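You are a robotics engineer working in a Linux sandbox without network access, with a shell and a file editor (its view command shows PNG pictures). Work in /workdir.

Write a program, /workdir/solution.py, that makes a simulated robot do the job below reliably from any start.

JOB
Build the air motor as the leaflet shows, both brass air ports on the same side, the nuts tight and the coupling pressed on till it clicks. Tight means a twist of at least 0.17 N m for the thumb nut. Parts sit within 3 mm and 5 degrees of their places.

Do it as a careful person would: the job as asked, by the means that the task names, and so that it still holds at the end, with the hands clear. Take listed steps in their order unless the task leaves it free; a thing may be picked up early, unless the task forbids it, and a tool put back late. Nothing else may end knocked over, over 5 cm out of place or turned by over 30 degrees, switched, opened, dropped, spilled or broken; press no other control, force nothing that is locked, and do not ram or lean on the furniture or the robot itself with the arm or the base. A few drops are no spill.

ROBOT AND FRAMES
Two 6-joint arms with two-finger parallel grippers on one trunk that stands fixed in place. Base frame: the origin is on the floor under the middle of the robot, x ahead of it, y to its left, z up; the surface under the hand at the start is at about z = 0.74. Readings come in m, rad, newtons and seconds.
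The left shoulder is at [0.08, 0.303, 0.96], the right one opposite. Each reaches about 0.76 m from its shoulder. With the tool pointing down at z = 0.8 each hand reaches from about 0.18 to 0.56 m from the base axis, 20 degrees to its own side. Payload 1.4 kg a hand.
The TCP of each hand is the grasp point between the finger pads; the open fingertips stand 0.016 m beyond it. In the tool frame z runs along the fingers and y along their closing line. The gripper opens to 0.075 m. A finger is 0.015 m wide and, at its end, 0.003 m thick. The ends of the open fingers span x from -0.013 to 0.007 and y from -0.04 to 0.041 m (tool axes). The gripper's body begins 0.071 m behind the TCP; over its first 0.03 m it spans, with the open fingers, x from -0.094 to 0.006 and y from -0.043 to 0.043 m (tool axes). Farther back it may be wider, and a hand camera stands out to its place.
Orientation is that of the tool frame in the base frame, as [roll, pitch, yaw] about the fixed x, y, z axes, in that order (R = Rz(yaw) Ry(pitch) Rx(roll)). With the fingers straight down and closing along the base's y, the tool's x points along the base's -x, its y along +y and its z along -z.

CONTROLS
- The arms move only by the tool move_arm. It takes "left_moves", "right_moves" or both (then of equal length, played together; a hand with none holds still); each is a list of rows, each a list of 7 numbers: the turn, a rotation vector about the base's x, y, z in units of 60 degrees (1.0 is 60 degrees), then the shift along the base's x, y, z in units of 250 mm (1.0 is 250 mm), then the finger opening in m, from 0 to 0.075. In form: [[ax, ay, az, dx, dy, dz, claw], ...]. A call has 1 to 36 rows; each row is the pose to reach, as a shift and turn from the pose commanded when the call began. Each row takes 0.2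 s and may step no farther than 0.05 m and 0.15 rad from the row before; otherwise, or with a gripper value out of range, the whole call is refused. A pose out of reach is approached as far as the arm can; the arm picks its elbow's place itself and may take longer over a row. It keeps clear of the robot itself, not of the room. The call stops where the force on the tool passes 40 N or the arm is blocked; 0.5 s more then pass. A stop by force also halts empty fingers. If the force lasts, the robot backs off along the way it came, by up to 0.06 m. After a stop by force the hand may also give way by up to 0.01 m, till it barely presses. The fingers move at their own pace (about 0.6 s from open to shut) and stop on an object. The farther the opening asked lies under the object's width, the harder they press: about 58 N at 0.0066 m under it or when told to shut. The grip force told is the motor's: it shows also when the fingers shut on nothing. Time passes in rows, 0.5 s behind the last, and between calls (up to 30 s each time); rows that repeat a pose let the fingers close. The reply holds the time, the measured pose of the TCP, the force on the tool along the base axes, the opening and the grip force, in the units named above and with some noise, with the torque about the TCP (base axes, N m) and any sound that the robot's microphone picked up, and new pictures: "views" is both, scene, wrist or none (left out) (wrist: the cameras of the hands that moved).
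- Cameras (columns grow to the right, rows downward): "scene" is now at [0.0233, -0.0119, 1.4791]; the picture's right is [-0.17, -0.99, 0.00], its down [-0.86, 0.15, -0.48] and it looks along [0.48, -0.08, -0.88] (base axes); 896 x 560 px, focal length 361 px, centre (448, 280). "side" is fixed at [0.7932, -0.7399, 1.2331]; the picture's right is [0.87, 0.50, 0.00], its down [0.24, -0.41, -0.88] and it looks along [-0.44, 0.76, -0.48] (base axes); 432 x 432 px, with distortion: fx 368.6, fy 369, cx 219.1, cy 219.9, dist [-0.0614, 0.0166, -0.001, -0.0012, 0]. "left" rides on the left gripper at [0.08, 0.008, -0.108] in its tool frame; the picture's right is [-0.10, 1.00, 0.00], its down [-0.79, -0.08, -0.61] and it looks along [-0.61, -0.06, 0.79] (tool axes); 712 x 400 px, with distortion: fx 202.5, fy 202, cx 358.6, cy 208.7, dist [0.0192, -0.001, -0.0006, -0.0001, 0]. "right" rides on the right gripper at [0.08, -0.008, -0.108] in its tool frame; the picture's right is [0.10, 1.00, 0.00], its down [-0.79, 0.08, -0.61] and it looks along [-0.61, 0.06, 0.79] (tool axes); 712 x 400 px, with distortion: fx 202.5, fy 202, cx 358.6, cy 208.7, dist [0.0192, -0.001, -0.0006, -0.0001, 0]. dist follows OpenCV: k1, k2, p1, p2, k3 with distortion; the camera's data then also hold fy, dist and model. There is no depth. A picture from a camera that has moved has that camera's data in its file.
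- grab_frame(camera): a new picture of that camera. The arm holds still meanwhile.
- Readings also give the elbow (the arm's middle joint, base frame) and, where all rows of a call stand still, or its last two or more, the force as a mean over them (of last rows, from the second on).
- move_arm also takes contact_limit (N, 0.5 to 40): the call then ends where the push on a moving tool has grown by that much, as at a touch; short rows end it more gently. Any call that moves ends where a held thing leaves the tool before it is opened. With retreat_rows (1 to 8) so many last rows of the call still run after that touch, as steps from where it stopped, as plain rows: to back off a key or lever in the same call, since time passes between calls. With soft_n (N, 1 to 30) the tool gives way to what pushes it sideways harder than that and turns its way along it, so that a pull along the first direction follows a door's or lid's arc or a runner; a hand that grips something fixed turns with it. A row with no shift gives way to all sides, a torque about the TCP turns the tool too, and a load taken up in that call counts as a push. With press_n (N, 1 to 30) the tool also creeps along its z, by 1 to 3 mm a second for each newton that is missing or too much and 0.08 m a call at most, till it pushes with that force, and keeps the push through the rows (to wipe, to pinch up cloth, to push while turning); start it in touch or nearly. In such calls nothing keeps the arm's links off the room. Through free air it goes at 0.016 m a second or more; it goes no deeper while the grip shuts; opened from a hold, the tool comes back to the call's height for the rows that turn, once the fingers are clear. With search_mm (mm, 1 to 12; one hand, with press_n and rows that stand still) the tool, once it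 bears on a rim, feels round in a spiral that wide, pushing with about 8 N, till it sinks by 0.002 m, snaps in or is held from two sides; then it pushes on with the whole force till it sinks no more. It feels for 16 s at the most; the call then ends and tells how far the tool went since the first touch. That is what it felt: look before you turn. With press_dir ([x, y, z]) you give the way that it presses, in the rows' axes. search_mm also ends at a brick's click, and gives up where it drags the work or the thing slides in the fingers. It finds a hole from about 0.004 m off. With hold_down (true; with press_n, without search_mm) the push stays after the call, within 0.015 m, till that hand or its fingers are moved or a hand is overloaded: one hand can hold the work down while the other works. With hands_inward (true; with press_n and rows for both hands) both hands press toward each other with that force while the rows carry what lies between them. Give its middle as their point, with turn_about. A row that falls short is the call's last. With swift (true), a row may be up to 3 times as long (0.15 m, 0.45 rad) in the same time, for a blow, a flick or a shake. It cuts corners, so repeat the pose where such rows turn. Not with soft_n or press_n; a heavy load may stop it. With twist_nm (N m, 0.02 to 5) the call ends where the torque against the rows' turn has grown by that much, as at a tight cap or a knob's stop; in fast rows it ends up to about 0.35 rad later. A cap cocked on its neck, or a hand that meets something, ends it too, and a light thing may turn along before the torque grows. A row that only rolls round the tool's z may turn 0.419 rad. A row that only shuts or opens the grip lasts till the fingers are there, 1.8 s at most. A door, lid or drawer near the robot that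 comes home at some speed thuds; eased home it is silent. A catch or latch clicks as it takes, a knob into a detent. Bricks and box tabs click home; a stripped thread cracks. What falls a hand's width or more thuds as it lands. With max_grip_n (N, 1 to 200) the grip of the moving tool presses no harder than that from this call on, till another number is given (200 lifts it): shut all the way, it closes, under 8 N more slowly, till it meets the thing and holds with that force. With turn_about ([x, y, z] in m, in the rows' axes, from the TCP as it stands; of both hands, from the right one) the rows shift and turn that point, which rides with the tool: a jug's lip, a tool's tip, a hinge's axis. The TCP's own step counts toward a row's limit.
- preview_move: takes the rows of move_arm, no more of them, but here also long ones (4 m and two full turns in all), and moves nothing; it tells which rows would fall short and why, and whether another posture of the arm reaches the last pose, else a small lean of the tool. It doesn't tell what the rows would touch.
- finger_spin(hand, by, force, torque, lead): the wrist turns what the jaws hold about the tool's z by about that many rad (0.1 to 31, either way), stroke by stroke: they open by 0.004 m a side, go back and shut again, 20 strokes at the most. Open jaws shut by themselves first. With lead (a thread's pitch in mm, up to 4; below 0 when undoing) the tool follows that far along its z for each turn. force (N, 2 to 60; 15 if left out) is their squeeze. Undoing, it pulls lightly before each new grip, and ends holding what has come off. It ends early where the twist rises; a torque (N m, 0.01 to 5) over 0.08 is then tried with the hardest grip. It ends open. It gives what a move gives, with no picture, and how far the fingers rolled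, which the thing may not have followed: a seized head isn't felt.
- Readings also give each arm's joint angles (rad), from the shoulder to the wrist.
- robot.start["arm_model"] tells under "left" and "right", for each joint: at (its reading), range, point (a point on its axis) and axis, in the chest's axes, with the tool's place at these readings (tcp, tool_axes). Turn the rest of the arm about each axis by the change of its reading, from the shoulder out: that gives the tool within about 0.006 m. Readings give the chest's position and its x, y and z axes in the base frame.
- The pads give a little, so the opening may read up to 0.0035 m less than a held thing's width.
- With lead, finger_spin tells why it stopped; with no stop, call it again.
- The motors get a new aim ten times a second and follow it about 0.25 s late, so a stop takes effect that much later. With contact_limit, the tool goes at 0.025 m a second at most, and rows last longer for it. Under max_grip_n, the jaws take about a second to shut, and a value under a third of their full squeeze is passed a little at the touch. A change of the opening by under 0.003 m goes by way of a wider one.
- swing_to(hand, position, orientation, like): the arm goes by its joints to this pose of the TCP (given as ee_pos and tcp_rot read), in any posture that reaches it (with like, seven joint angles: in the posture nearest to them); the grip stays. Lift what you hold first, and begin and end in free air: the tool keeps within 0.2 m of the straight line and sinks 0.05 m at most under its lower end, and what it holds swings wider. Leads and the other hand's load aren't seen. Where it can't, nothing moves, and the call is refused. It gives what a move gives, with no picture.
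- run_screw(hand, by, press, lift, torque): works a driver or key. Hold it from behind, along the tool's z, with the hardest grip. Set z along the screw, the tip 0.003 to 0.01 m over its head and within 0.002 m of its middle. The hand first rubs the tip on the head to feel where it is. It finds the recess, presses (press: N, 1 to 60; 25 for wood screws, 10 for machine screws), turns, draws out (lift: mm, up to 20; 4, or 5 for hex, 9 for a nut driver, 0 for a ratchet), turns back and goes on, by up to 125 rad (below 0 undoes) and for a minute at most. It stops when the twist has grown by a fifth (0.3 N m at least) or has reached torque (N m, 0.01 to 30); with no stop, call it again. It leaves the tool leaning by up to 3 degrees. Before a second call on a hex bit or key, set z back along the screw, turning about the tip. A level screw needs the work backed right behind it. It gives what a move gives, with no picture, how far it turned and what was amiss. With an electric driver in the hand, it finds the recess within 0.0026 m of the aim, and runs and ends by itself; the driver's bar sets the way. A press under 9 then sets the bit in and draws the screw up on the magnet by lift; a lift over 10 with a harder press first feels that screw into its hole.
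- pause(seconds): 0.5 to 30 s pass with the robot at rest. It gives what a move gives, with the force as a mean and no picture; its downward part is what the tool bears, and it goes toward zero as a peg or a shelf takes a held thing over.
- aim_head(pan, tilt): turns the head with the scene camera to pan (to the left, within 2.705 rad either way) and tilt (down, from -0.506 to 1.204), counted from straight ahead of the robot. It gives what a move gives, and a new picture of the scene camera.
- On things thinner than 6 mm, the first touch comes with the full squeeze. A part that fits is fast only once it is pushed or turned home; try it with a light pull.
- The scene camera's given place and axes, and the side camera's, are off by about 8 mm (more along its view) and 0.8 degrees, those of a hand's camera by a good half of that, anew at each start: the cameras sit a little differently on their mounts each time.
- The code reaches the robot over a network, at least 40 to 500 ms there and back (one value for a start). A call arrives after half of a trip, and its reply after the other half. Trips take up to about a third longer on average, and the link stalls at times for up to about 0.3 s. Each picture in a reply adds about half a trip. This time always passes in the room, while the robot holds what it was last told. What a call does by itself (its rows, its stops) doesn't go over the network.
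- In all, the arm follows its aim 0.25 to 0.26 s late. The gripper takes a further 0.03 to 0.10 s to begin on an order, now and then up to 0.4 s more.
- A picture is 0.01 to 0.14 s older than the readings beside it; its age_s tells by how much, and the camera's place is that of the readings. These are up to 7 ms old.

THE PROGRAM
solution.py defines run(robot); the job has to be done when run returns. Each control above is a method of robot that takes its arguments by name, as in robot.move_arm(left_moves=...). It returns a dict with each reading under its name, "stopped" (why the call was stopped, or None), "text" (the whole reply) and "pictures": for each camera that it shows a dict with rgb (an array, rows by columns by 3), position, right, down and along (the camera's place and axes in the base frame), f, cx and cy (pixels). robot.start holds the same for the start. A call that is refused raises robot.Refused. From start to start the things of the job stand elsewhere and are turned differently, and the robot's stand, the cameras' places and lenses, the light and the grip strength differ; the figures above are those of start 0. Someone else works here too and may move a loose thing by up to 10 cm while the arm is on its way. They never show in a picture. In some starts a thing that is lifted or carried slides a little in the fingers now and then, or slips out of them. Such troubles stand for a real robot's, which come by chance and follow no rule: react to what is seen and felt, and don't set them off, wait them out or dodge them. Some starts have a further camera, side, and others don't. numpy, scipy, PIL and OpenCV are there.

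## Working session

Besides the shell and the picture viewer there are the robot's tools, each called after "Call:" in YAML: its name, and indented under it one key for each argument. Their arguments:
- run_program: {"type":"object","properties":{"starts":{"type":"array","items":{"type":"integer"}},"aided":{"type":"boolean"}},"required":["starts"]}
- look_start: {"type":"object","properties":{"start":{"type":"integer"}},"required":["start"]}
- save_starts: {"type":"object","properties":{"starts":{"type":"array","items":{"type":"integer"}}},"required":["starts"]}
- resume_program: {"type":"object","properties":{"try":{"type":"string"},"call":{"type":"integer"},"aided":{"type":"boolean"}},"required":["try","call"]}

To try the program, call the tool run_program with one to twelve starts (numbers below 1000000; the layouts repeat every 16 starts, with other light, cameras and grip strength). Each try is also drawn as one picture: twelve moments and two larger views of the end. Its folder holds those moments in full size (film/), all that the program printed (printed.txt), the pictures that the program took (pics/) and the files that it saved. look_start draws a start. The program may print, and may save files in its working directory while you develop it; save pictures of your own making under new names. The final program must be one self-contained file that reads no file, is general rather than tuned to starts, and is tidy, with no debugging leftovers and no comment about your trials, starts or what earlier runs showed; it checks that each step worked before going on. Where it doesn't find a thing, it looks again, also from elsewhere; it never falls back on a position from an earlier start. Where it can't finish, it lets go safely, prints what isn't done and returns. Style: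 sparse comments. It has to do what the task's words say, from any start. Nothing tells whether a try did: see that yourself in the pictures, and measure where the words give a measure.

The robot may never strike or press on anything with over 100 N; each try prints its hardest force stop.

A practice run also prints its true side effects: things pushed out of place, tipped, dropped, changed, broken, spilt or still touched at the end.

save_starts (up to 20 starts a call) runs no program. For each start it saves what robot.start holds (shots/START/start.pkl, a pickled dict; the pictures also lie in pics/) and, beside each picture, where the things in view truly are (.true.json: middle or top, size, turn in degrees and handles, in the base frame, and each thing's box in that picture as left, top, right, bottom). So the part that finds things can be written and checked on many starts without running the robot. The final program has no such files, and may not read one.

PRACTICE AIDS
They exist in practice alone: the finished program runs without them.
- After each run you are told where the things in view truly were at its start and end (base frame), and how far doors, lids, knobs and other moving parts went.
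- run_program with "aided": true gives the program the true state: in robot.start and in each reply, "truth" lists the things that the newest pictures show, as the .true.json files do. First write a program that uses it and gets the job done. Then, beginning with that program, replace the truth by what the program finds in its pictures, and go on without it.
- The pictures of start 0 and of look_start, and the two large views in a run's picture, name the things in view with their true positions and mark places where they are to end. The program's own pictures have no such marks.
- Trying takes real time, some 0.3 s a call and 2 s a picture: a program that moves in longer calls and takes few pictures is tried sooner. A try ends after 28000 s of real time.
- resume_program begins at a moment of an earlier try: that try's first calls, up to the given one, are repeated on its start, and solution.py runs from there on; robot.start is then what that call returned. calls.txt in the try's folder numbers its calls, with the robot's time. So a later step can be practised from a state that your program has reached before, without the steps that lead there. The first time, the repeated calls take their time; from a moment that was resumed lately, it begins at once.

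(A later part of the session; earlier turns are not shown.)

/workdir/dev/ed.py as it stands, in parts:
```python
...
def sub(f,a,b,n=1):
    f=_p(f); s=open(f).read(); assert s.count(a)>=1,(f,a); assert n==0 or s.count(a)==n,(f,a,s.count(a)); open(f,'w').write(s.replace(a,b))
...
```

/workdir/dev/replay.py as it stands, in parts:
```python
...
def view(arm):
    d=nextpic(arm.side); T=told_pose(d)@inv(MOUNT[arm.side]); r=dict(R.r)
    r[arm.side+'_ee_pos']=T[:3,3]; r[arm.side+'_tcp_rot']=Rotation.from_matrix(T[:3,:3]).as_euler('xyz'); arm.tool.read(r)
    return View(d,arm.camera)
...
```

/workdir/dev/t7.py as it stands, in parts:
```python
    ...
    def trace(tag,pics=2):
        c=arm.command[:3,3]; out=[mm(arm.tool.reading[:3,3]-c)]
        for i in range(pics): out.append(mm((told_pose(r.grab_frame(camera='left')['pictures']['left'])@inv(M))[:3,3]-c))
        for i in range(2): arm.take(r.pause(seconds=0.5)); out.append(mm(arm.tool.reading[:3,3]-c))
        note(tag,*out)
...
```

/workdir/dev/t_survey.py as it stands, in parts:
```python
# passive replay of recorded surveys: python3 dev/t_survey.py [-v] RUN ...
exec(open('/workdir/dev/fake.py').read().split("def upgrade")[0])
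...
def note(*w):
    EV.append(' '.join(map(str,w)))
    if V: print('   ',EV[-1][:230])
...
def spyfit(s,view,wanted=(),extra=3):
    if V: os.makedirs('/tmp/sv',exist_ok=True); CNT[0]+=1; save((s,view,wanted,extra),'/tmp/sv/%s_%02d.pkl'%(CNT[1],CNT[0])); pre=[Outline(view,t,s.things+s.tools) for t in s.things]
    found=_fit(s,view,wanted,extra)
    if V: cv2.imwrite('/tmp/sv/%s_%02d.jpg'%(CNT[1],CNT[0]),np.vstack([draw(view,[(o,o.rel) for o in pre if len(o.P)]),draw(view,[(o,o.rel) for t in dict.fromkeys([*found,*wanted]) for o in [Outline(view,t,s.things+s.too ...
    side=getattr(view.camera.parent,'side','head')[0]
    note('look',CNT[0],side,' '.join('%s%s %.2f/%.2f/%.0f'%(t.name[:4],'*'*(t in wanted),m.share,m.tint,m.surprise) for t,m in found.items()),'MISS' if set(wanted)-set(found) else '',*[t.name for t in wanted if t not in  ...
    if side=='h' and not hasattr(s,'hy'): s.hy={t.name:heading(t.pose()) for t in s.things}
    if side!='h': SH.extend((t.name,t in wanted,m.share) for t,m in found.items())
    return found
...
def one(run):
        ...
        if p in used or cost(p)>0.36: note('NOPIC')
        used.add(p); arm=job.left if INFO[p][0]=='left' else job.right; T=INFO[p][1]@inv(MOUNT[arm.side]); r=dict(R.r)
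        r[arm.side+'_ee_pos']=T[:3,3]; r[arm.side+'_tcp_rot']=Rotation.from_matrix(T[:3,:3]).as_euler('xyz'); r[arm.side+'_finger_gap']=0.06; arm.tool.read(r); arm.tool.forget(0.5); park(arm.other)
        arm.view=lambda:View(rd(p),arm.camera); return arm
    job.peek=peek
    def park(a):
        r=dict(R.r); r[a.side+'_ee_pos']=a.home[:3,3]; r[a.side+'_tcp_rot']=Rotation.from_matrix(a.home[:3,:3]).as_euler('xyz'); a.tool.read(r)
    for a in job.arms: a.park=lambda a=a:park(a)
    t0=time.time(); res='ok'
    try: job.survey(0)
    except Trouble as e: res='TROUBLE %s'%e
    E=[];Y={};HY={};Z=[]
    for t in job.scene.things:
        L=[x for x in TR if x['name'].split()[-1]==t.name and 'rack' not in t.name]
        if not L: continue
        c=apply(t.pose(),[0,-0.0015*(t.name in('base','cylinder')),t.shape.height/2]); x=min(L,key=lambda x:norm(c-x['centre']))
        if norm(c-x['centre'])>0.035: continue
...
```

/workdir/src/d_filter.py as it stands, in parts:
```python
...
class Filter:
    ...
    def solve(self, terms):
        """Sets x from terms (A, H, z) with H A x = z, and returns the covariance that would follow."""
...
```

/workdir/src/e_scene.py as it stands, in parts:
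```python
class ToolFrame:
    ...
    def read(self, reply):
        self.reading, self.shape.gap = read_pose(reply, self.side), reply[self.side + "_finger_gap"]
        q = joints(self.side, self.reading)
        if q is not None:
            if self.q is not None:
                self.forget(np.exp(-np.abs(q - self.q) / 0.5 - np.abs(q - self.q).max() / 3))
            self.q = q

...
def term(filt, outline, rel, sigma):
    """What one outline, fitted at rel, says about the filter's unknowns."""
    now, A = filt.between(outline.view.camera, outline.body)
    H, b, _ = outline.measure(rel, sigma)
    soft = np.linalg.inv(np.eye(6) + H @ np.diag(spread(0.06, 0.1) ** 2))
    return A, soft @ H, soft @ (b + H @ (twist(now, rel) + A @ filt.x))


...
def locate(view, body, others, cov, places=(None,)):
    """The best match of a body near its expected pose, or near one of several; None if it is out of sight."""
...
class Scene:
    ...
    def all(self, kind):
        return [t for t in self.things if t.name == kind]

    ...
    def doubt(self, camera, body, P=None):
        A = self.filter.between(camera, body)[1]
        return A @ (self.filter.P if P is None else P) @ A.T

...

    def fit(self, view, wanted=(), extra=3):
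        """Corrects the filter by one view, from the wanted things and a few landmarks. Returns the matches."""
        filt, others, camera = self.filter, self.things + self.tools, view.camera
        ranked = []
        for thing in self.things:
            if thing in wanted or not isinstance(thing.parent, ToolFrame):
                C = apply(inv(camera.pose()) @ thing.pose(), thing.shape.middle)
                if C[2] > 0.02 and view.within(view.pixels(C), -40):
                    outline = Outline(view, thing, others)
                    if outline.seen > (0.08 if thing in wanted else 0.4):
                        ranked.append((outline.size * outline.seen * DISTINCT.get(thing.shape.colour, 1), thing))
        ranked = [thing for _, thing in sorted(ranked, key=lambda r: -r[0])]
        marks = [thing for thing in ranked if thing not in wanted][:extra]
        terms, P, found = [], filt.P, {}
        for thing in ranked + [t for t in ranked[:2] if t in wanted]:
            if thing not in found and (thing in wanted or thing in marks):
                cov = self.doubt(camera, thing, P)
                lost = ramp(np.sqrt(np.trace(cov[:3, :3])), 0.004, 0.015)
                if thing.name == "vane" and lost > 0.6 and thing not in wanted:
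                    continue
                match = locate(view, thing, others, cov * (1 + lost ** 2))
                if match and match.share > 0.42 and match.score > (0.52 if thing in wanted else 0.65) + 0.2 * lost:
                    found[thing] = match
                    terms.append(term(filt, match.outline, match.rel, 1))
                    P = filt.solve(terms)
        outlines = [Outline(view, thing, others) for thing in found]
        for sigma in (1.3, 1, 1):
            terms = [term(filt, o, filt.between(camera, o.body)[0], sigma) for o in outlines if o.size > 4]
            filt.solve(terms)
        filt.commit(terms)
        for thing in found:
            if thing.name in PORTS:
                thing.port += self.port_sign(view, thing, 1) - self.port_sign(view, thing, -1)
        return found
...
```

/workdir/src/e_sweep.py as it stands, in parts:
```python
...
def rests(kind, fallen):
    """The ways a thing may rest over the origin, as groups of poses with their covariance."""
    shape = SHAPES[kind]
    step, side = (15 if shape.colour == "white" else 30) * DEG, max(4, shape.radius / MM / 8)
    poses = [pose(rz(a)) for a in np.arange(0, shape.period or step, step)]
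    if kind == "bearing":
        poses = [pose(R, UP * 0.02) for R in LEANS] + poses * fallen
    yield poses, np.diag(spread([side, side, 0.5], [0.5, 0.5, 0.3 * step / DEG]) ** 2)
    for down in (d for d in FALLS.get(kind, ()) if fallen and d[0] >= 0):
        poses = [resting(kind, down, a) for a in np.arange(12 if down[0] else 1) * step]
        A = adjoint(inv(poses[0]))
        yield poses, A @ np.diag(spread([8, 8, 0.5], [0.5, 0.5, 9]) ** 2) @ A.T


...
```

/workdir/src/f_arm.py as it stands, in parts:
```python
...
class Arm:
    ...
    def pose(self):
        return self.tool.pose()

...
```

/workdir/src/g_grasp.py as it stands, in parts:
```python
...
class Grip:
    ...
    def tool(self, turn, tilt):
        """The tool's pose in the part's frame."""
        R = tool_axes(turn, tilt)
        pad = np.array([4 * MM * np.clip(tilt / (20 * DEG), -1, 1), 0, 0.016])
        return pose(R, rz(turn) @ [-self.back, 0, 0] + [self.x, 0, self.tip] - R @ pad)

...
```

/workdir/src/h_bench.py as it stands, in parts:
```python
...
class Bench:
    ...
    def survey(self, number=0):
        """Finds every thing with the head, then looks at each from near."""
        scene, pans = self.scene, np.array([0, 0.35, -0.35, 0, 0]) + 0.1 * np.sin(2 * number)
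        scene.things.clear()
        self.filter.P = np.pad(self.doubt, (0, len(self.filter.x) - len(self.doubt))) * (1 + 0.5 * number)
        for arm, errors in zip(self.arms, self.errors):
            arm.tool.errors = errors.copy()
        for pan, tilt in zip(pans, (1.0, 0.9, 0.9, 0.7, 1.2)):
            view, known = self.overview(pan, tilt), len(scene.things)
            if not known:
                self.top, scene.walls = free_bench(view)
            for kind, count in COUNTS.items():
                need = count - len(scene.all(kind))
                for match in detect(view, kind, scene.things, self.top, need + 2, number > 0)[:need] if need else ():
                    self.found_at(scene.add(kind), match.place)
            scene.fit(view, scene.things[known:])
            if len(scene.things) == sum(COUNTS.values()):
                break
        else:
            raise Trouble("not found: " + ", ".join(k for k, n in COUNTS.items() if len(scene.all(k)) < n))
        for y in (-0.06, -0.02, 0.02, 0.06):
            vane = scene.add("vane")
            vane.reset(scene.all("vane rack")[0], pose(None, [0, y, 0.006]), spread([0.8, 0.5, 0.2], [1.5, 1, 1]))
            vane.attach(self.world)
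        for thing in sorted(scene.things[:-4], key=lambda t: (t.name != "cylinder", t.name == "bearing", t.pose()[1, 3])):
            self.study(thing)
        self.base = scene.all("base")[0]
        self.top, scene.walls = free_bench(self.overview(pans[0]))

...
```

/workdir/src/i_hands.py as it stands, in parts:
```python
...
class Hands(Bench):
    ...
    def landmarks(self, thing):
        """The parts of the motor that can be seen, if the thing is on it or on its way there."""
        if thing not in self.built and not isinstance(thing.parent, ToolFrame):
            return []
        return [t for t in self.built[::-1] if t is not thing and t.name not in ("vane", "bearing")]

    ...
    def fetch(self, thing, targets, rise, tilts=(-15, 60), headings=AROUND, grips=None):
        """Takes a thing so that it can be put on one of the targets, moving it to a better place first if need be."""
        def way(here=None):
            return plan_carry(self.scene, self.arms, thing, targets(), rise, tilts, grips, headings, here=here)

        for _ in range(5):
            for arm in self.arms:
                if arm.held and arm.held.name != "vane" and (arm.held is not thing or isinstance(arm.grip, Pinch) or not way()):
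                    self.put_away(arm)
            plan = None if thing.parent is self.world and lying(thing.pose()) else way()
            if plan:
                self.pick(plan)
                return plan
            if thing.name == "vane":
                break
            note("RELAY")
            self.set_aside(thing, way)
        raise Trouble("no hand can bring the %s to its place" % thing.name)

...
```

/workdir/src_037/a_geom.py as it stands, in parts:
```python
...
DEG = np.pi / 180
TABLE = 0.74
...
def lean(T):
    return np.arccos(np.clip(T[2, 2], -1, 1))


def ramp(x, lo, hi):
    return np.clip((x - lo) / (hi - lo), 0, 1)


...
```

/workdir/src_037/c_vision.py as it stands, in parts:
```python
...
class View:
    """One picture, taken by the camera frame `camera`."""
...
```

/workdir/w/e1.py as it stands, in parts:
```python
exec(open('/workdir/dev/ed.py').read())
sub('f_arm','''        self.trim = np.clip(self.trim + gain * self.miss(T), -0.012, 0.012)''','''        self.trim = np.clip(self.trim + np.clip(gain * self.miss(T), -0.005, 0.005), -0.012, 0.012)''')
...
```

```bash
cd /workdir; python3 - <<'E'
s=open('dev/t_survey.py').read()
s=s.replace("*[t.name for t in wanted if t not in found])","*[t.name for t in wanted if t not in found],'|',*['%s %.0f'%(np.round((t.pose()[:3,3]-[0,0,TABLE])*1e3).astype(int),lean(t.pose())/DEG) for t in s.all('bearing')])")
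s=s.replace("    t0=time.time(); res='ok'","    note('TRUE',*sorted({str(np.round((np.array(x['centre'])-[0,0,TABLE+0.004])*1e3).astype(int)) for x in TR if x['name'].endswith('bearing')}))\n    t0=time.time(); res='ok'")
open('dev/t_survey.py','w').write(s)
E
export OMP_NUM_THREADS=1; python3 dev/t_survey.py -v 033_start20 033_start31 040_start209 033_start27 > /tmp/a1.txt 2>&1 & python3 dev/t_survey.py -v 038_start53 037_start41 037_start45 040_start219 > /tmp/a2.txt 2>&1; wait; cat /tmp/a1.txt /tmp/a2.txt | grep -v "vane\* .* vane\*"| sed 's/\/[-0-9.]*\//\//g'
```

```text
    TRUE [525 145  26] [525 194  26]
    look 1 h cyli* 0.91/0 plat* 0.88/0 bear* 0.79/0 base* 0.79/0 nut* 0.77/0 coup* 0.85/0 nut* 0.86/0 roto* 0.83/0 vane* 0.85/0 bear* 0.93/0 MISS bearing | [537 198  20] 1 [541 147  20
    look 2 l cyli* 0.58/6 plat 0.83/4 bear 0.72/2 nut 0.83/4 base 0.77/11  | [528 192  27] 1 [541 147  20] 27
    look 3 r base 0.69/1 plat 0.71/4 vane 0.65/1 bear 0.67/3 MISS nut | [527 192  27] 2 [537 168  20] 22
    look 4 r plat 0.85/2 bear 0.71/2 nut* 0.85/1 base 0.85/1 bear 0.63/1 vane 0.72/3  | [527 193  26] 1 [535 162  23] 21
    NOPIC
    look 5 r bear 0.74/1 base 0.83/0 bear 0.55/1 vane* 0.67/1 vane 0.88/1 vane 0.91/0  | [527 193  26] 1 [535 163  22] 20
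    look 7 r plat 0.88/1 nut* 0.83/0 cyli 0.84/2 base 0.76/0 bear 0.66/0  | [527 193  26] 1 [536 164  22] 20
    look 8 l base* 0.63/3 nut 0.79/3 vane 0.62/3 vane 0.81/1 vane 0.79/0 vane 0.79/0  | [527 193  26] 1 [535 164  22] 20
      FLIP base -71.59600319619867
    look 9 l bear 0.64/2 base 0.85/1 bear* 0.82/3 vane 0.91/1  | [526 193  26] 2 [535 164  22] 20
    look 10 l bear* 0.83/0  | [526 193  26] 2 [535 164  22] 20
    look 11 l cyli 0.82/1 plat 0.85/1 roto* 0.69/0 coup 0.80/0 base 0.83/1 bear 0.71/0  | [526 193  26] 2 [535 164  22] 20
    look 12 l roto* 0.70/0  | [526 193  26] 2 [535 164  22] 20
    look 13 l bear 0.65/4 coup 0.81/2 roto 0.74/2 bear 0.89/4  | [528 193  26] 2 [536 164  22] 20
    look 14 l  MISS bearing | [528 193  26] 2 [536 164  22] 27
    look 15 l bear 0.71/0 coup 0.83/0 roto 0.72/1 bear 0.81/2  | [528 193  26] 2 [536 164  22] 27
    look 16 l  MISS bearing | [528 193  26] 2 [536 164  22] 27
033_start20   TROUBLE the bearing is not to be seen 27s worst bear 22.2 rms 6.4 headyaw [ 0  0 -1] yaw [0 0 0] bz [] MISS:4 NOPIC:1
    TRUE [525 245  26] [528 312  21]
    look 1 h cyli* 0.92/0 plat* 0.92/0 bear* 0.82/0 base* 0.89/0 nut* 0.83/0 roto* 0.78/0 coup* 0.91/0 nut* 0.90/0 vane* 0.81/0 bear* 0.89/0 MISS bearing | [521 241  19] 2 [520 306  23
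    look 2 l cyli* 0.86/2 bear 0.84/1 coup 0.84/1 roto 0.83/0 bear 0.88/1  | [522 240  25] 1 [520 306  23] 27
    look 3 l cyli* 0.86/1 plat 0.87/1 roto 0.80/0 bear 0.79/0 base 0.88/3 bear 0.81/1  | [522 240  26] 1 [521 306  22] 27
    look 4 r nut* 0.90/1 base 0.86/1 vane 0.98/5  | [523 243  26] 1 [521 308  22] 27
    look 5 r base 0.87/1 bear 0.84/0 coup 0.91/1 nut 0.90/0 bear 0.67/10 vane* 0.83/2  | [522 243  26] 1 [544 310  11] 26
    look 7 r plat 0.93/1 cyli 0.90/0 nut* 0.89/0 base 0.92/2 nut 0.92/1 bear 0.83/0  | [522 243  26] 1 [544 310  11] 26
    look 8 l base* 0.68/5 nut 0.87/0  | [522 243  26] 1 [544 310  11] 26
    look 9 l bear 0.70/0 nut 0.86/0 base 0.87/1 bear* 0.81/2  | [522 243  26] 1 [544 310  11] 26
    look 10 l bear* 0.81/0  | [522 243  26] 1 [544 310  11] 26
    look 11 l bear 0.74/1 base 0.85/2 nut 0.87/0 bear 0.84/1  | [522 243  26] 1 [545 310  11] 26
    look 12 l bear* 0.76/0  | [522 243  26] 3 [545 310  11] 26
    look 13 l bear 0.71/1 coup 0.80/1 bear 0.79/1  | [523 243  25] 3 [545 310  11] 26
    look 14 l bear* 0.74/0  | [524 242  25] 1 [545 310  11] 26
      bearing [523.5, 242.5, 765.0] yaw -0.0 lean 0.8
    look 15 l roto 0.88/1 bear 0.81/3  | [523 242  26] 0 [545 310  11] 26
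    look 16 l  MISS bearing | [523 242  26] 0 [545 310  11] 27
    look 17 l bear 0.65/1 bear 0.50/5 bear 0.79/2  | [524 243  26] 0 [544 311   9] 37
    look 18 l bear* 0.83/7  | [524 243  26] 0 [543 308   6] 27
      bearing [543.3, 307.7, 745.8] yaw -1.1 lean 27.2
033_start31   ok 25s worst bear 22.2 rms 6.2 headyaw [1 0 0] yaw [1 0 0] bz [25, 6] MISS:2
    TRUE [522 313  21] [525 245  26]
    look 1 h cyli* 0.92/1 plat* 0.86/0 bear* 0.85/0 base* 0.87/0 bear* 0.86/0 nut* 0.77/0 nut* 0.86/0 roto* 0.86/0 coup* 0.88/0 vane* 0.86/0 bear* 0.92/0  | [522 234  20] 28 [515 
    look 2 l cyli* 0.87/3 base 0.89/2 nut 0.91/2 plat 0.93/2 nut 0.89/0  | [524 241  20] 28 [518 305  20] 27
    look 3 r plat* 0.83/2 vane 0.82/0 vane 0.88/0 vane 0.88/0 vane 0.87/0 vane 0.82/0  | [525 242  20] 28 [518 307  20] 27
    look 4 r base 0.82/3 nut 0.87/2 cyli 0.90/5 vane* 0.46/2  | [527 243  21] 28 [521 307  20] 27
    look 6 r cyli 0.90/2 nut* 0.86/2 roto 0.76/1 nut 0.88/0  | [527 243  21] 28 [521 308  20] 27
    look 7 l plat 0.93/0 base 0.84/3 nut 0.89/0 nut* 0.91/1 vane 0.65/1 vane 0.86/0  | [528 244  21] 28 [521 308  20] 27
    look 8 l base* 0.77/2 nut 0.85/0 coup 0.86/0 bear 0.60/2 vane 0.76/2 vane 0.92/0  | [530 245  18] 31 [521 308  20] 27
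      FLIP base -72.55124066629871
    look 9 l cyli 0.96/1 plat 0.90/3 roto* 0.78/0 bear 0.66/1 bear 0.64/4 base 0.91/1  | [529 244  21] 30 [528 312  11] 27
    look 10 l roto* 0.78/0  | [529 244  21] 30 [528 312  11] 27
    look 11 l bear 0.68/2 coup 0.88/1 bear* 0.77/2  | [529 244  21] 32 [528 312  11] 27
    look 12 l bear* 0.79/0  | [529 244  21] 32 [528 312  11] 27
    look 13 l bear 0.54/1 base 0.87/19 nut 0.92/7 coup 0.78/17 bear 0.57/4  | [530 243  22] 32 [530 312  12] 28
    look 14 l bear* 0.73/2  | [529 241  22] 1 [530 312  12] 28
    look 15 l bear 0.73/3 coup 0.88/4 bear 0.63/0 bear 0.81/2  | [527 242  24] 1 [530 312  12] 28
    look 16 l bear* 0.76/1  | [527 241  25] 5 [530 311  12] 28
      bearing [526.6, 240.7, 765.1] yaw 0.1 lean 4.6
    look 17 l bear 0.71/0 base 0.92/2 nut 0.92/3 coup 0.89/1 bear 0.60/1  | [527 240  26] 0 [531 310  13] 27
    look 18 l bear* 0.75/7  | [526 240  26] 0 [530 307  13] 20
    look 19 l bear 0.74/0 base 0.92/1 nut 0.93/1 bear 0.76/0 coup 0.90/1  | [527 240  26] 0 [530 307  14] 21
    look 20 l bear* 0.75/0  | [527 240  26] 0 [529 306  15] 22
      bearing [529.2, 306.5, 754.6] yaw 1.5 lean 21.6
040_start209  ok 29s worst bear 9.9 rms 3.3 headyaw [0 0 0] yaw [0 0 0] bz [25, 15]
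    TRUE [523 220  16] [527 169  16]
    look 1 h cyli* 0.92/1 plat* 0.88/1 bear* 0.92/0 base* 0.81/0 nut* 0.89/0 coup* 0.88/0 nut* 0.84/0 vane* 0.80/0 bear* 0.89/2 MISS bearing | [508 211  19] 2 [507 158  20] 0
    look 2 h cyli 0.87/8 plat 0.87/1 bear 0.90/1 roto* 0.81/0  | [522 209  20] 2 [525 158  22] 2
    look 3 l cyli* 0.81/2 bear 0.79/1 bear 0.84/1 base 0.85/0 nut 0.84/0 roto 0.82/1  | [524 212  17] 2 [528 161  16] 2
    look 4 r nut* 0.91/1 plat 0.92/0 vane 0.92/1 vane 0.95/0 vane 0.94/0 vane 0.95/0  | [524 214  17] 2 [529 163  16] 2
    look 5 r plat* 0.87/2  | [524 214  17] 2 [528 163  16] 2
    look 6 r plat 0.89/0 nut 0.90/1 roto 0.80/1 bear 0.71/2 vane* 0.82/3 vane 0.92/0  | [524 213  17] 2 [529 162  16] 1
    look 8 r base* 0.73/3 nut 0.85/1 nut 0.91/5  | [524 214  17] 2 [528 163  16] 1
    look 9 r base* 0.72/1 nut 0.87/1 nut 0.92/1  | [524 214  17] 2 [528 163  16] 1
    look 10 r nut 0.88/0 nut 0.94/1 MISS base | [524 214  17] 2 [528 163  16] 1
      FLIP base -19.14557407957588
    look 11 l cyli 0.86/0 bear 0.69/5 bear 0.80/2 bear* 0.69/2  | [525 215  16] 2 [529 164  16] 1
    look 12 l bear* 0.73/0  | [525 215  16] 2 [529 164  16] 1
    look 13 l cyli 0.90/2 coup* 0.85/1 bear 0.77/0 bear 0.78/1 roto 0.70/0 bear 0.87/2  | [525 215  16] 1 [529 164  16] 1
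    look 14 l cyli 0.87/0 bear 0.69/0 bear 0.81/1 bear 0.87/1  | [525 215  16] 1 [529 164  16] 1
    look 15 l bear* 0.80/0  | [525 215  16] 1 [529 164  16] 2
    look 16 l cyli 0.88/1 bear 0.74/0  | [525 215  16] 1 [529 164  16] 2
    look 17 l  MISS bearing | [525 215  16] 1 [529 164  16] 27
      FOUND bearing [528.9, 164.2, 755.7] yaw -0.0 lean 27.0 -> [532.1, 148.0, 760.2] yaw 0.1 lean 27.0 0.96
    look 18 l bear* 0.67/2  | [525 215  16] 1 [531 151  25] 26
    look 19 l bear 0.84/2 coup 0.86/1 roto 0.59/1 bear 0.80/1  | [525 215  16] 1 [531 151  25] 26
    look 20 l bear* 0.43/12  | [525 216  16] 1 [527 156  27] 28
      bearing [527.2, 156.0, 767.2] yaw 3.4 lean 28.4
    look 21 l bear 0.70/0 plat 0.86/0 nut 0.84/0 roto 0.79/1  | [525 216  16] 1 [527 156  27] 28
    look 22 l bear* 0.71/0  | [525 216  16] 1 [527 156  27] 28
    look 23 l cyli 0.88/0 bear 0.70/0 roto 0.63/3  | [525 216  16] 1 [527 156  27] 28
    look 24 l bear* 0.74/1  | [525 216  18] 3 [527 156  27] 28
      bearing [525.0, 215.6, 757.5] yaw 0.0 lean 2.5
033_start27   ok 39s worst bear 12.8 rms 4.0 headyaw [0 1 1] yaw [-1  0  0] bz [27, 18] FOUND:1 MISS:3
    TRUE [521 436  16] [525 345  26]
    look 1 h cyli* 0.93/0 plat* 0.92/0 bear* 0.86/0 base* 0.90/0 roto* 0.78/1 nut* 0.83/0 nut* 0.81/0 coup* 0.88/0 vane* 0.82/0 bear* 0.91/0 MISS bearing | [516 439  19] 27 [526 353  2
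    look 2 l cyli* 0.87/1 base 0.92/1 nut 0.89/1 bear 0.82/1 nut 0.91/0  | [522 439  13] 27 [526 353  20] 0
    look 3 r base 0.90/2 plat 0.83/3 nut 0.90/1 nut 0.93/2 vane* 0.64/3  | [523 439  13] 27 [526 353  20] 0
    look 5 l coup 0.90/1 nut* 0.91/2 nut 0.93/3 vane 0.78/2 vane 0.94/1 vane 0.96/1  | [524 438  13] 27 [526 353  20] 0
    look 6 l cyli 0.89/1 roto* 0.71/0 plat 0.84/0 bear 0.76/2 base 0.91/0  | [524 438  13] 26 [526 353  20] 0
    look 7 l roto* 0.71/0  | [524 438  13] 26 [526 353  20] 0
    look 8 l base* 0.78/1 nut 0.92/2 roto 0.77/4  | [524 438  13] 26 [526 353  20] 0
    look 9 l coup 0.86/2 bear 0.65/4 cyli 0.88/6 bear* 0.99/2  | [524 438  13] 25 [526 353  20] 0
    look 10 l bear* 0.99/0  | [524 438  13] 25 [526 353  20] 0
    look 11 l bear 0.70/4 bear 0.55/0 nut 0.92/1 nut 0.90/0 bear 0.83/1  | [524 438  13] 25 [534 347  12] 1
    look 12 l bear* 0.76/2  | [524 438  13] 25 [536 344   9] 3
    look 13 l bear 0.72/0 bear 0.56/0 nut 0.91/0 nut 0.90/0 bear 0.82/0  | [524 438  13] 24 [536 344   9] 3
    look 14 l bear* 0.78/6  | [522 439  13] 24 [534 344  11] 13
      bearing [534.1, 344.4, 750.9] yaw 1.2 lean 13.0
    look 15 l bear 0.72/5 bear 0.65/9 nut 0.92/34 coup 0.92/10 bear 0.92/12  | [517 439  13] 24 [522 345  19] 8
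    look 16 l bear* 0.81/1  | [516 438  13] 2 [522 345  19] 8
    look 17 l bear 0.67/2 bear 0.69/2 nut 0.91/9 coup 0.88/2 bear 0.92/5  | [515 438  13] 3 [521 345  19] 8
    look 18 l bear* 0.75/0  | [515 438  13] 5 [521 345  19] 8
      bearing [514.9, 438.5, 753.3] yaw -0.0 lean 4.8
038_start53   ok 27s worst bear 7.6 rms 2.2 headyaw [0 0 0] yaw [0 0 0] bz [11, 13] MISS:1
    TRUE [525  45  26] [530 114  16]
    look 1 h cyli* 0.94/0 plat* 0.88/0 bear* 0.88/0 bear* 0.85/0 base* 0.84/0 nut* 0.81/0 coup* 0.90/0 nut* 0.84/0 roto* 0.86/0 vane* 0.81/0 bear* 0.91/0  | [524  97  19] 28 [525 
    look 2 r cyli* 0.93/4 nut 0.93/0 coup 0.89/1 base 0.84/1 bear 0.74/1 bear 0.80/1  | [530 105  14] 26 [523  35  26] 1
    look 3 r plat* 0.85/1 base 0.87/2 vane 0.88/1 vane 0.96/0 vane 0.92/0 vane 0.95/0  | [532 106  14] 26 [524  35  26] 1
    look 4 r base 0.90/1 roto 0.84/1 vane* 0.76/3 vane 0.87/0 vane 0.97/0 vane 0.92/0  | [531 106  14] 26 [523  36  26] 1
    look 6 r nut* 0.85/0 coup 0.88/0 bear 0.75/1 bear 0.80/0 bear 0.90/0  | [531 106  14] 25 [524  36  26] 1
    look 7 r base* 0.76/1 vane 0.87/4 vane 0.95/0 vane 0.95/1 vane 0.93/0 vane 0.93/1  | [531 107  14] 25 [524  36  26] 1
    look 8 r base 0.81/1 nut* 0.90/1 bear 0.92/1 coup 0.92/0 roto 0.85/1 bear 0.76/1  | [532 107  14] 25 [524  36  26] 0
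    look 9 l roto* 0.63/1 base 0.84/2 plat 0.90/2 vane 0.83/2 vane 0.90/0 vane 0.81/0  | [531 109  14] 25 [524  38  26] 0
    look 10 l roto* 0.65/0  | [531 109  14] 25 [524  38  26] 0
    look 11 l plat 0.85/1 nut 0.87/1 MISS bearing rack | [530 109  14] 25 [523  38  26] 0
    look 12 l bear 0.75/2 bear 0.47/3 nut 0.88/1 base 0.81/1 plat 0.91/0 bear* 0.84/4  | [530 108  14] 25 [523  38  26] 2
    look 13 l bear* 0.84/1  | [530 108  14] 25 [523  37  26] 2
    look 14 l plat 0.89/0 bear 0.57/0 bear 0.49/0 nut 0.89/0 roto 0.80/1  | [530 108  14] 25 [523  37  26] 1
    look 15 l bear* 0.59/0  | [530 108  14] 25 [523  37  26] 0
    look 16 l plat 0.89/0 bear 0.63/0 bear 0.49/0 nut 0.86/0 roto 0.79/0  | [530 108  14] 25 [523  37  26] 0
    look 17 l bear* 0.65/0  | [530 108  14] 25 [523  37  26] 3
      bearing [522.8, 37.3, 766.5] yaw -0.0 lean 2.6
    look 18 l plat 0.88/0 nut 0.86/0 roto 0.70/1  | [530 108  14] 25 [523  37  26] 0
    look 19 l  MISS bearing | [530 108  14] 25 [523  37  26] 0
    look 20 l plat 0.87/0 nut 0.86/1 roto 0.74/1  | [530 108  14] 25 [523  37  26] 0
    look 21 l  MISS bearing | [530 108  14] 25 [523  37  26] 0
037_start41   TROUBLE the bearing is not to be seen 30s worst bear 3.6 rms 1.7 headyaw [ 0 -1  0] yaw [0 0 0] bz [26] MISS:3
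    TRUE [521 287  16] [527 212  21]
    look 1 h cyli* 0.95/1 plat* 0.91/0 bear* 0.90/0 bear* 0.87/0 base* 0.89/0 coup* 0.92/0 nut* 0.88/0 nut* 0.94/0 roto* 0.90/0 vane* 0.88/0 bear* 0.89/0  | [511 277  20] 28 [517 
    look 2 l bear 0.71/3 base 0.69/11 nut 0.88/4 roto 0.87/8 MISS cylinder | [513 279  20] 28 [520 203  20] 28
    look 3 l cyli* 0.93/1 bear 0.70/1 bear 0.71/0 base 0.95/2 roto 0.83/0 nut 0.89/0  | [518 282  15] 28 [521 204  21] 28
    look 4 r nut* 0.92/2 nut 0.93/0 vane 0.96/2  | [518 285  15] 28 [522 207  21] 28
    look 5 r base 0.87/2 nut 0.91/0 bear 0.72/1 nut 0.93/0 bear 0.80/1 vane* 0.85/4  | [519 285  15] 28 [522 207  21] 28
    look 7 r plat* 0.86/1 cyli 0.91/4 coup 0.93/0 nut 0.88/4 bear 0.77/0 nut 0.86/0  | [519 286  15] 28 [522 208  21] 28
    look 8 l bear 0.56/2 base* 0.77/4 nut 0.87/5 bear 0.72/11  | [521 288  15] 30 [524 210  21] 28
    look 9 l cyli 0.90/0 plat 0.94/2 coup* 0.86/0 bear 0.69/3 bear 0.77/0 roto 0.89/1  | [521 287  15] 29 [524 209  21] 28
    look 10 l bear 0.61/4 roto 0.88/2 bear* 0.93/4  | [521 287  15] 29 [524 209  21] 28
    look 11 l bear* 0.93/0  | [521 287  15] 29 [524 209  21] 28
    look 12 l cyli 0.77/1 bear 0.81/1 bear 0.92/1  | [521 287  15] 29 [524 209  21] 28
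    look 13 l bear* 0.79/1  | [521 287  15] 29 [524 209  21] 27
    look 14 l cyli 0.77/0 bear 0.82/0 coup 0.86/4 bear 0.89/0  | [521 287  15] 29 [524 209  21] 27
    look 15 l bear* 0.82/0  | [521 287  15] 29 [524 209  21] 27
      bearing [524.2, 209.0, 760.9] yaw -2.7 lean 27.2
    look 16 l bear 0.79/0 base 0.92/2 bear 0.57/1 nut 0.87/1 roto 0.91/0  | [521 286  15] 29 [524 209  22] 27
    look 17 l bear* 0.81/1  | [521 286  15] 2 [524 209  22] 27
    look 18 l cyli 0.78/1 bear 0.64/12 coup 0.82/16 bear 0.81/5  | [521 286  15] 2 [524 209  22] 27
    look 19 l  MISS bearing | [521 286  15] 27 [524 209  22] 27
037_start45   TROUBLE the bearing is not to be seen 29s worst bear 4.6 rms 1.7 headyaw [0 0 0] yaw [0 0 0] bz [21] MISS:2
    TRUE [523 220  16] [527 169  16]
    look 1 h cyli* 0.86/0 plat* 0.88/0 base* 0.84/0 bear* 0.86/0 nut* 0.81/0 coup* 0.83/0 nut* 0.80/0 roto* 0.78/0 vane* 0.80/0 bear* 0.87/0 MISS bearing | [533 179  18] 27 [526 231  1
    look 2 l bear 0.64/5 bear 0.69/3 coup 0.83/2 bear 0.72/6 MISS cylinder | [533 179  18] 27 [535 230  11] 25
    look 3 l cyli* 0.81/30 bear 0.69/5 base 0.85/1 nut 0.83/3 nut 0.86/1 bear 0.66/5  | [527 177  22] 23 [534 232  11] 24
    look 4 r nut* 0.93/1 plat 0.93/0 base 0.83/4 vane 0.89/3 vane 0.94/0 vane 0.93/0  | [525 175  22] 23 [533 229  11] 24
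    look 5 r plat* 0.88/2  | [525 175  22] 23 [532 229  11] 24
    look 6 r plat 0.90/1 bear 0.65/5 nut 0.89/39 roto 0.87/9 cyli 0.96/16 vane* 0.81/6  | [531 174  18] 24 [533 227  11] 24
    look 8 r plat 0.94/0 cyli 0.88/0 base* 0.89/2 bear 0.65/0 coup 0.91/3 vane 0.86/1  | [530 173  17] 24 [533 227  11] 24
      FLIP base -67.66383831889459
    look 9 l bear 0.45/3 nut 0.84/19 roto* 0.71/3 plat 0.83/5 base 0.89/0 vane 0.66/1  | [531 173  17] 24 [533 227  10] 24
    look 10 l roto* 0.71/0  | [531 173  17] 24 [533 227  10] 24
    look 11 l cyli 0.78/12 bear 0.47/6 plat 0.82/5 nut 0.88/3 roto 0.77/2 MISS bearing rack | [530 173  17] 24 [533 227  10] 24
    look 12 l cyli 0.79/3 bear 0.53/3 plat 0.82/2 nut 0.86/1 roto 0.76/1 MISS bearing rack | [530 173  17] 24 [533 227  10] 24
      FOUND bearing rack [531.9, 205.8, 740.0] yaw 179.0 lean 0.1 -> [529.1, 201.4, 739.9] yaw 0.1 lean 1.0 0.76
    look 13 l bear* 0.82/3  | [530 173  17] 24 [533 227  10] 24
    look 14 l bear 0.50/0 plat 0.84/0 nut 0.87/1 cyli 0.73/1 roto 0.76/3 bear* 0.80/4  | [530 173  17] 24 [532 227  10] 24
    look 15 l bear* 0.81/1  | [529 173  17] 24 [532 227  10] 24
    look 16 l cyli 0.86/7 coup* 0.84/2 bear 0.63/2 roto 0.70/4 nut 0.79/0  | [530 173  17] 24 [532 226  10] 24
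    look 17 l bear 0.53/5 coup 0.77/5 bear 0.57/7 bear 0.77/15  | [530 172  17] 24 [531 226  11] 24
    look 18 l bear* 0.67/0  | [530 172  16] 0 [531 226  11] 24
    NOPIC
    look 19 l bear 0.72/1 plat 0.84/1 nut 0.88/1 cyli 0.74/1 bear 0.50/4  | [530 172  16] 1 [531 225  11] 23
    look 20 l bear* 0.73/0  | [530 172  16] 2 [531 225  11] 23
      bearing [529.6, 171.7, 756.5] yaw -0.0 lean 1.7
    NOPIC
    look 21 l cyli 0.78/5 bear 0.63/1 plat 0.83/1 nut 0.89/1 bear 0.60/7  | [530 171  16] 0 [531 224  12] 23
    look 22 l bear* 0.73/2  | [530 171  16] 0 [530 222  11] 1
    NOPIC
    look 23 l cyli 0.78/3 bear 0.63/1 plat 0.83/1 bear 0.72/1 nut 0.89/0  | [530 171  16] 0 [530 222  11] 1
    look 24 l bear* 0.73/0  | [530 171  16] 0 [530 222  11] 1
      bearing [529.6, 221.7, 751.1] yaw -0.0 lean 0.8
040_start219  ok 40s worst bear 6.5 rms 2.2 headyaw [0 0 1] yaw [-1  0  0] bz [16, 11] FOUND:1 MISS:4 NOPIC:3
```

```bash
cd /workdir; cp -r src src_040; cat dev/ed.py; python3 - <<'E'
exec(open('dev/ed.py').read())
sub('e_scene','''    def fit(self, view, wanted=(), extra=3):
        """Corrects the filter by one view, from the wanted things and a few landmarks. Returns the matches."""
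        filt, others, camera = self.filter, self.things + self.tools, view.camera
        ranked = []
        for thing in self.things:
            if thing in wanted or not isinstance(thing.parent, ToolFrame):
''','''    def lost(self, camera, thing, P=None):
        return ramp(np.sqrt(np.trace(self.doubt(camera, thing, P)[:3, :3])), 0.004, 0.015)

    def gather(self, view, order, wanted):
        """Matches things one after another, each narrowing the search for the next. Returns matches and terms."""
        found, terms, P = {}, [], self.filter.solve([])
        for thing in order + [t for t in order[:3] if t in wanted]:
            lost = self.lost(view.camera, thing, P)
            if thing in found or thing.name == "vane" and lost > 0.6 and thing not in wanted:
                continue
            match = locate(view, thing, self.things + self.tools, self.doubt(view.camera, thing, P) * (1 + lost ** 2))
            share, score = (0.42, 0.52) if thing in wanted else (0.56, 0.65)
            if match and match.share > share and match.score > score + 0.2 * lost:
                found[thing] = match
                terms.append(term(self.filter, match.outline, match.rel, 1))
                P = self.filter.solve(terms)
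        return found, terms

    def fit(self, view, wanted=(), extra=3):
        """Corrects the filter by one view, from the wanted things and a few landmarks. Returns the matches."""
        filt, others, camera = self.filter, self.things + self.tools, view.camera
        ranked = []
        for thing in self.things:
            if thing in wanted or not (isinstance(thing.parent, ToolFrame) or thing.name == "bearing"):
''')
sub('e_scene','''        terms, P, found = [], filt.P, {}
        for thing in ranked + [t for t in ranked[:2] if t in wanted]:
            if thing not in found and (thing in wanted or thing in marks):
                cov = self.doubt(camera, thing, P)
                lost = ramp(np.sqrt(np.trace(cov[:3, :3])), 0.004, 0.015)
                if thing.name == "vane" and lost > 0.6 and thing not in wanted:
                    continue
                match = locate(view, thing, others, cov * (1 + lost ** 2))
                if match and match.share > 0.42 and match.score > (0.52 if thing in wanted else 0.65) + 0.2 * lost:
                    found[thing] = match
                    terms.append(term(filt, match.outline, match.rel, 1))
                    P = filt.solve(terms)
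''','''        order, tries = [thing for thing in ranked if thing in wanted or thing in marks], []
        # A camera that is far out may begin with a false match, so other beginnings are tried as well.
        for first in order[:3] if marks and self.lost(camera, marks[0]) > 0.2 else order[:1]:
            tries.append(self.gather(view, sorted(order, key=lambda t: t is not first), wanted))
            if sum(m.share > 0.65 and m.surprise < 9 for m in tries[-1][0].values()) == len(order):
                break
        found, terms = max(tries, key=lambda t: sum(m.score - 0.6 for m in t[0].values()), default=({}, []))
        filt.solve(terms)
''')
sub('e_sweep','''(15 if shape.colour == "white" else 30) * DEG''','''(15 if shape.radius > 0.03 else 30) * DEG''')
sub('h_bench','''        for thing in sorted(scene.things[:-4], key''','''        for arm in self.arms:
            arm.tool.read(self.robot.start)
            scene.fit(View(self.robot.start["pictures"][arm.side], arm.camera), (), 7)
            arm.tool.read(arm.reply)
        for thing in sorted(scene.things[:-4], key''')
E
sed -n 1,60p src/a_geom.py
```

```text
def _p(f): return '/workdir/'+(f if '.' in f else 'src/'+f+'.py')
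def sub(f,a,b,n=1):
    f=_p(f); s=open(f).read(); assert s.count(a)>=1,(f,a); assert n==0 or s.count(a)==n,(f,a,s.count(a)); open(f,'w').write(s.replace(a,b))
def cut(f,a,b,new):
    f=_p(f); s=open(f).read(); i=s.index(a); j=s.index(b,i) if b else len(s); open(f,'w').write(s[:i]+new+s[j:])
"""Builds the air motor with two arms.

Every part is a small edge model. One Kalman filter holds the errors of both arms, the camera mounts
and the poses of all parts, and is corrected by fitting the models to the pictures.
"""
from contextlib import suppress

import cv2
import numpy as np
from scipy.spatial import ConvexHull
from scipy.spatial.transform import Rotation

MM = 1e-3
DEG = np.pi / 180
TABLE = 0.74
UP = np.array([0.0, 0.0, 1.0])
DOWN = np.diag([-1.0, 1.0, -1.0])


# ---------------------------------------------------------------- poses

def rot(v):
    return cv2.Rodrigues(np.asarray(v, float))[0]


def rotvec(R):
    v = np.array([R[2, 1] - R[1, 2], R[0, 2] - R[2, 0], R[1, 0] - R[0, 1]]) / 2
    c = (np.trace(R) - 1) / 2
    return v / np.sinc(np.arctan2(norm(v), c) / np.pi) if c > -0.9 else Rotation.from_matrix(R).as_rotvec()


def rx(a):
    return rot([a, 0, 0])


def ry(a):
    return rot([0, a, 0])


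def rz(a):
    return rot([0, 0, a])


def pose(R=None, p=(0, 0, 0)):
    T = np.eye(4)
    T[:3, 3] = p
    if R is not None:
        T[:3, :3] = R
    return T


def inv(T):
    return pose(T[:3, :3].T, -T[:3, :3].T @ T[:3, 3])


def apply(T, P):
    return np.asarray(P) @ T[:3, :3].T + T[:3, 3]


def shifted(T, d):
```

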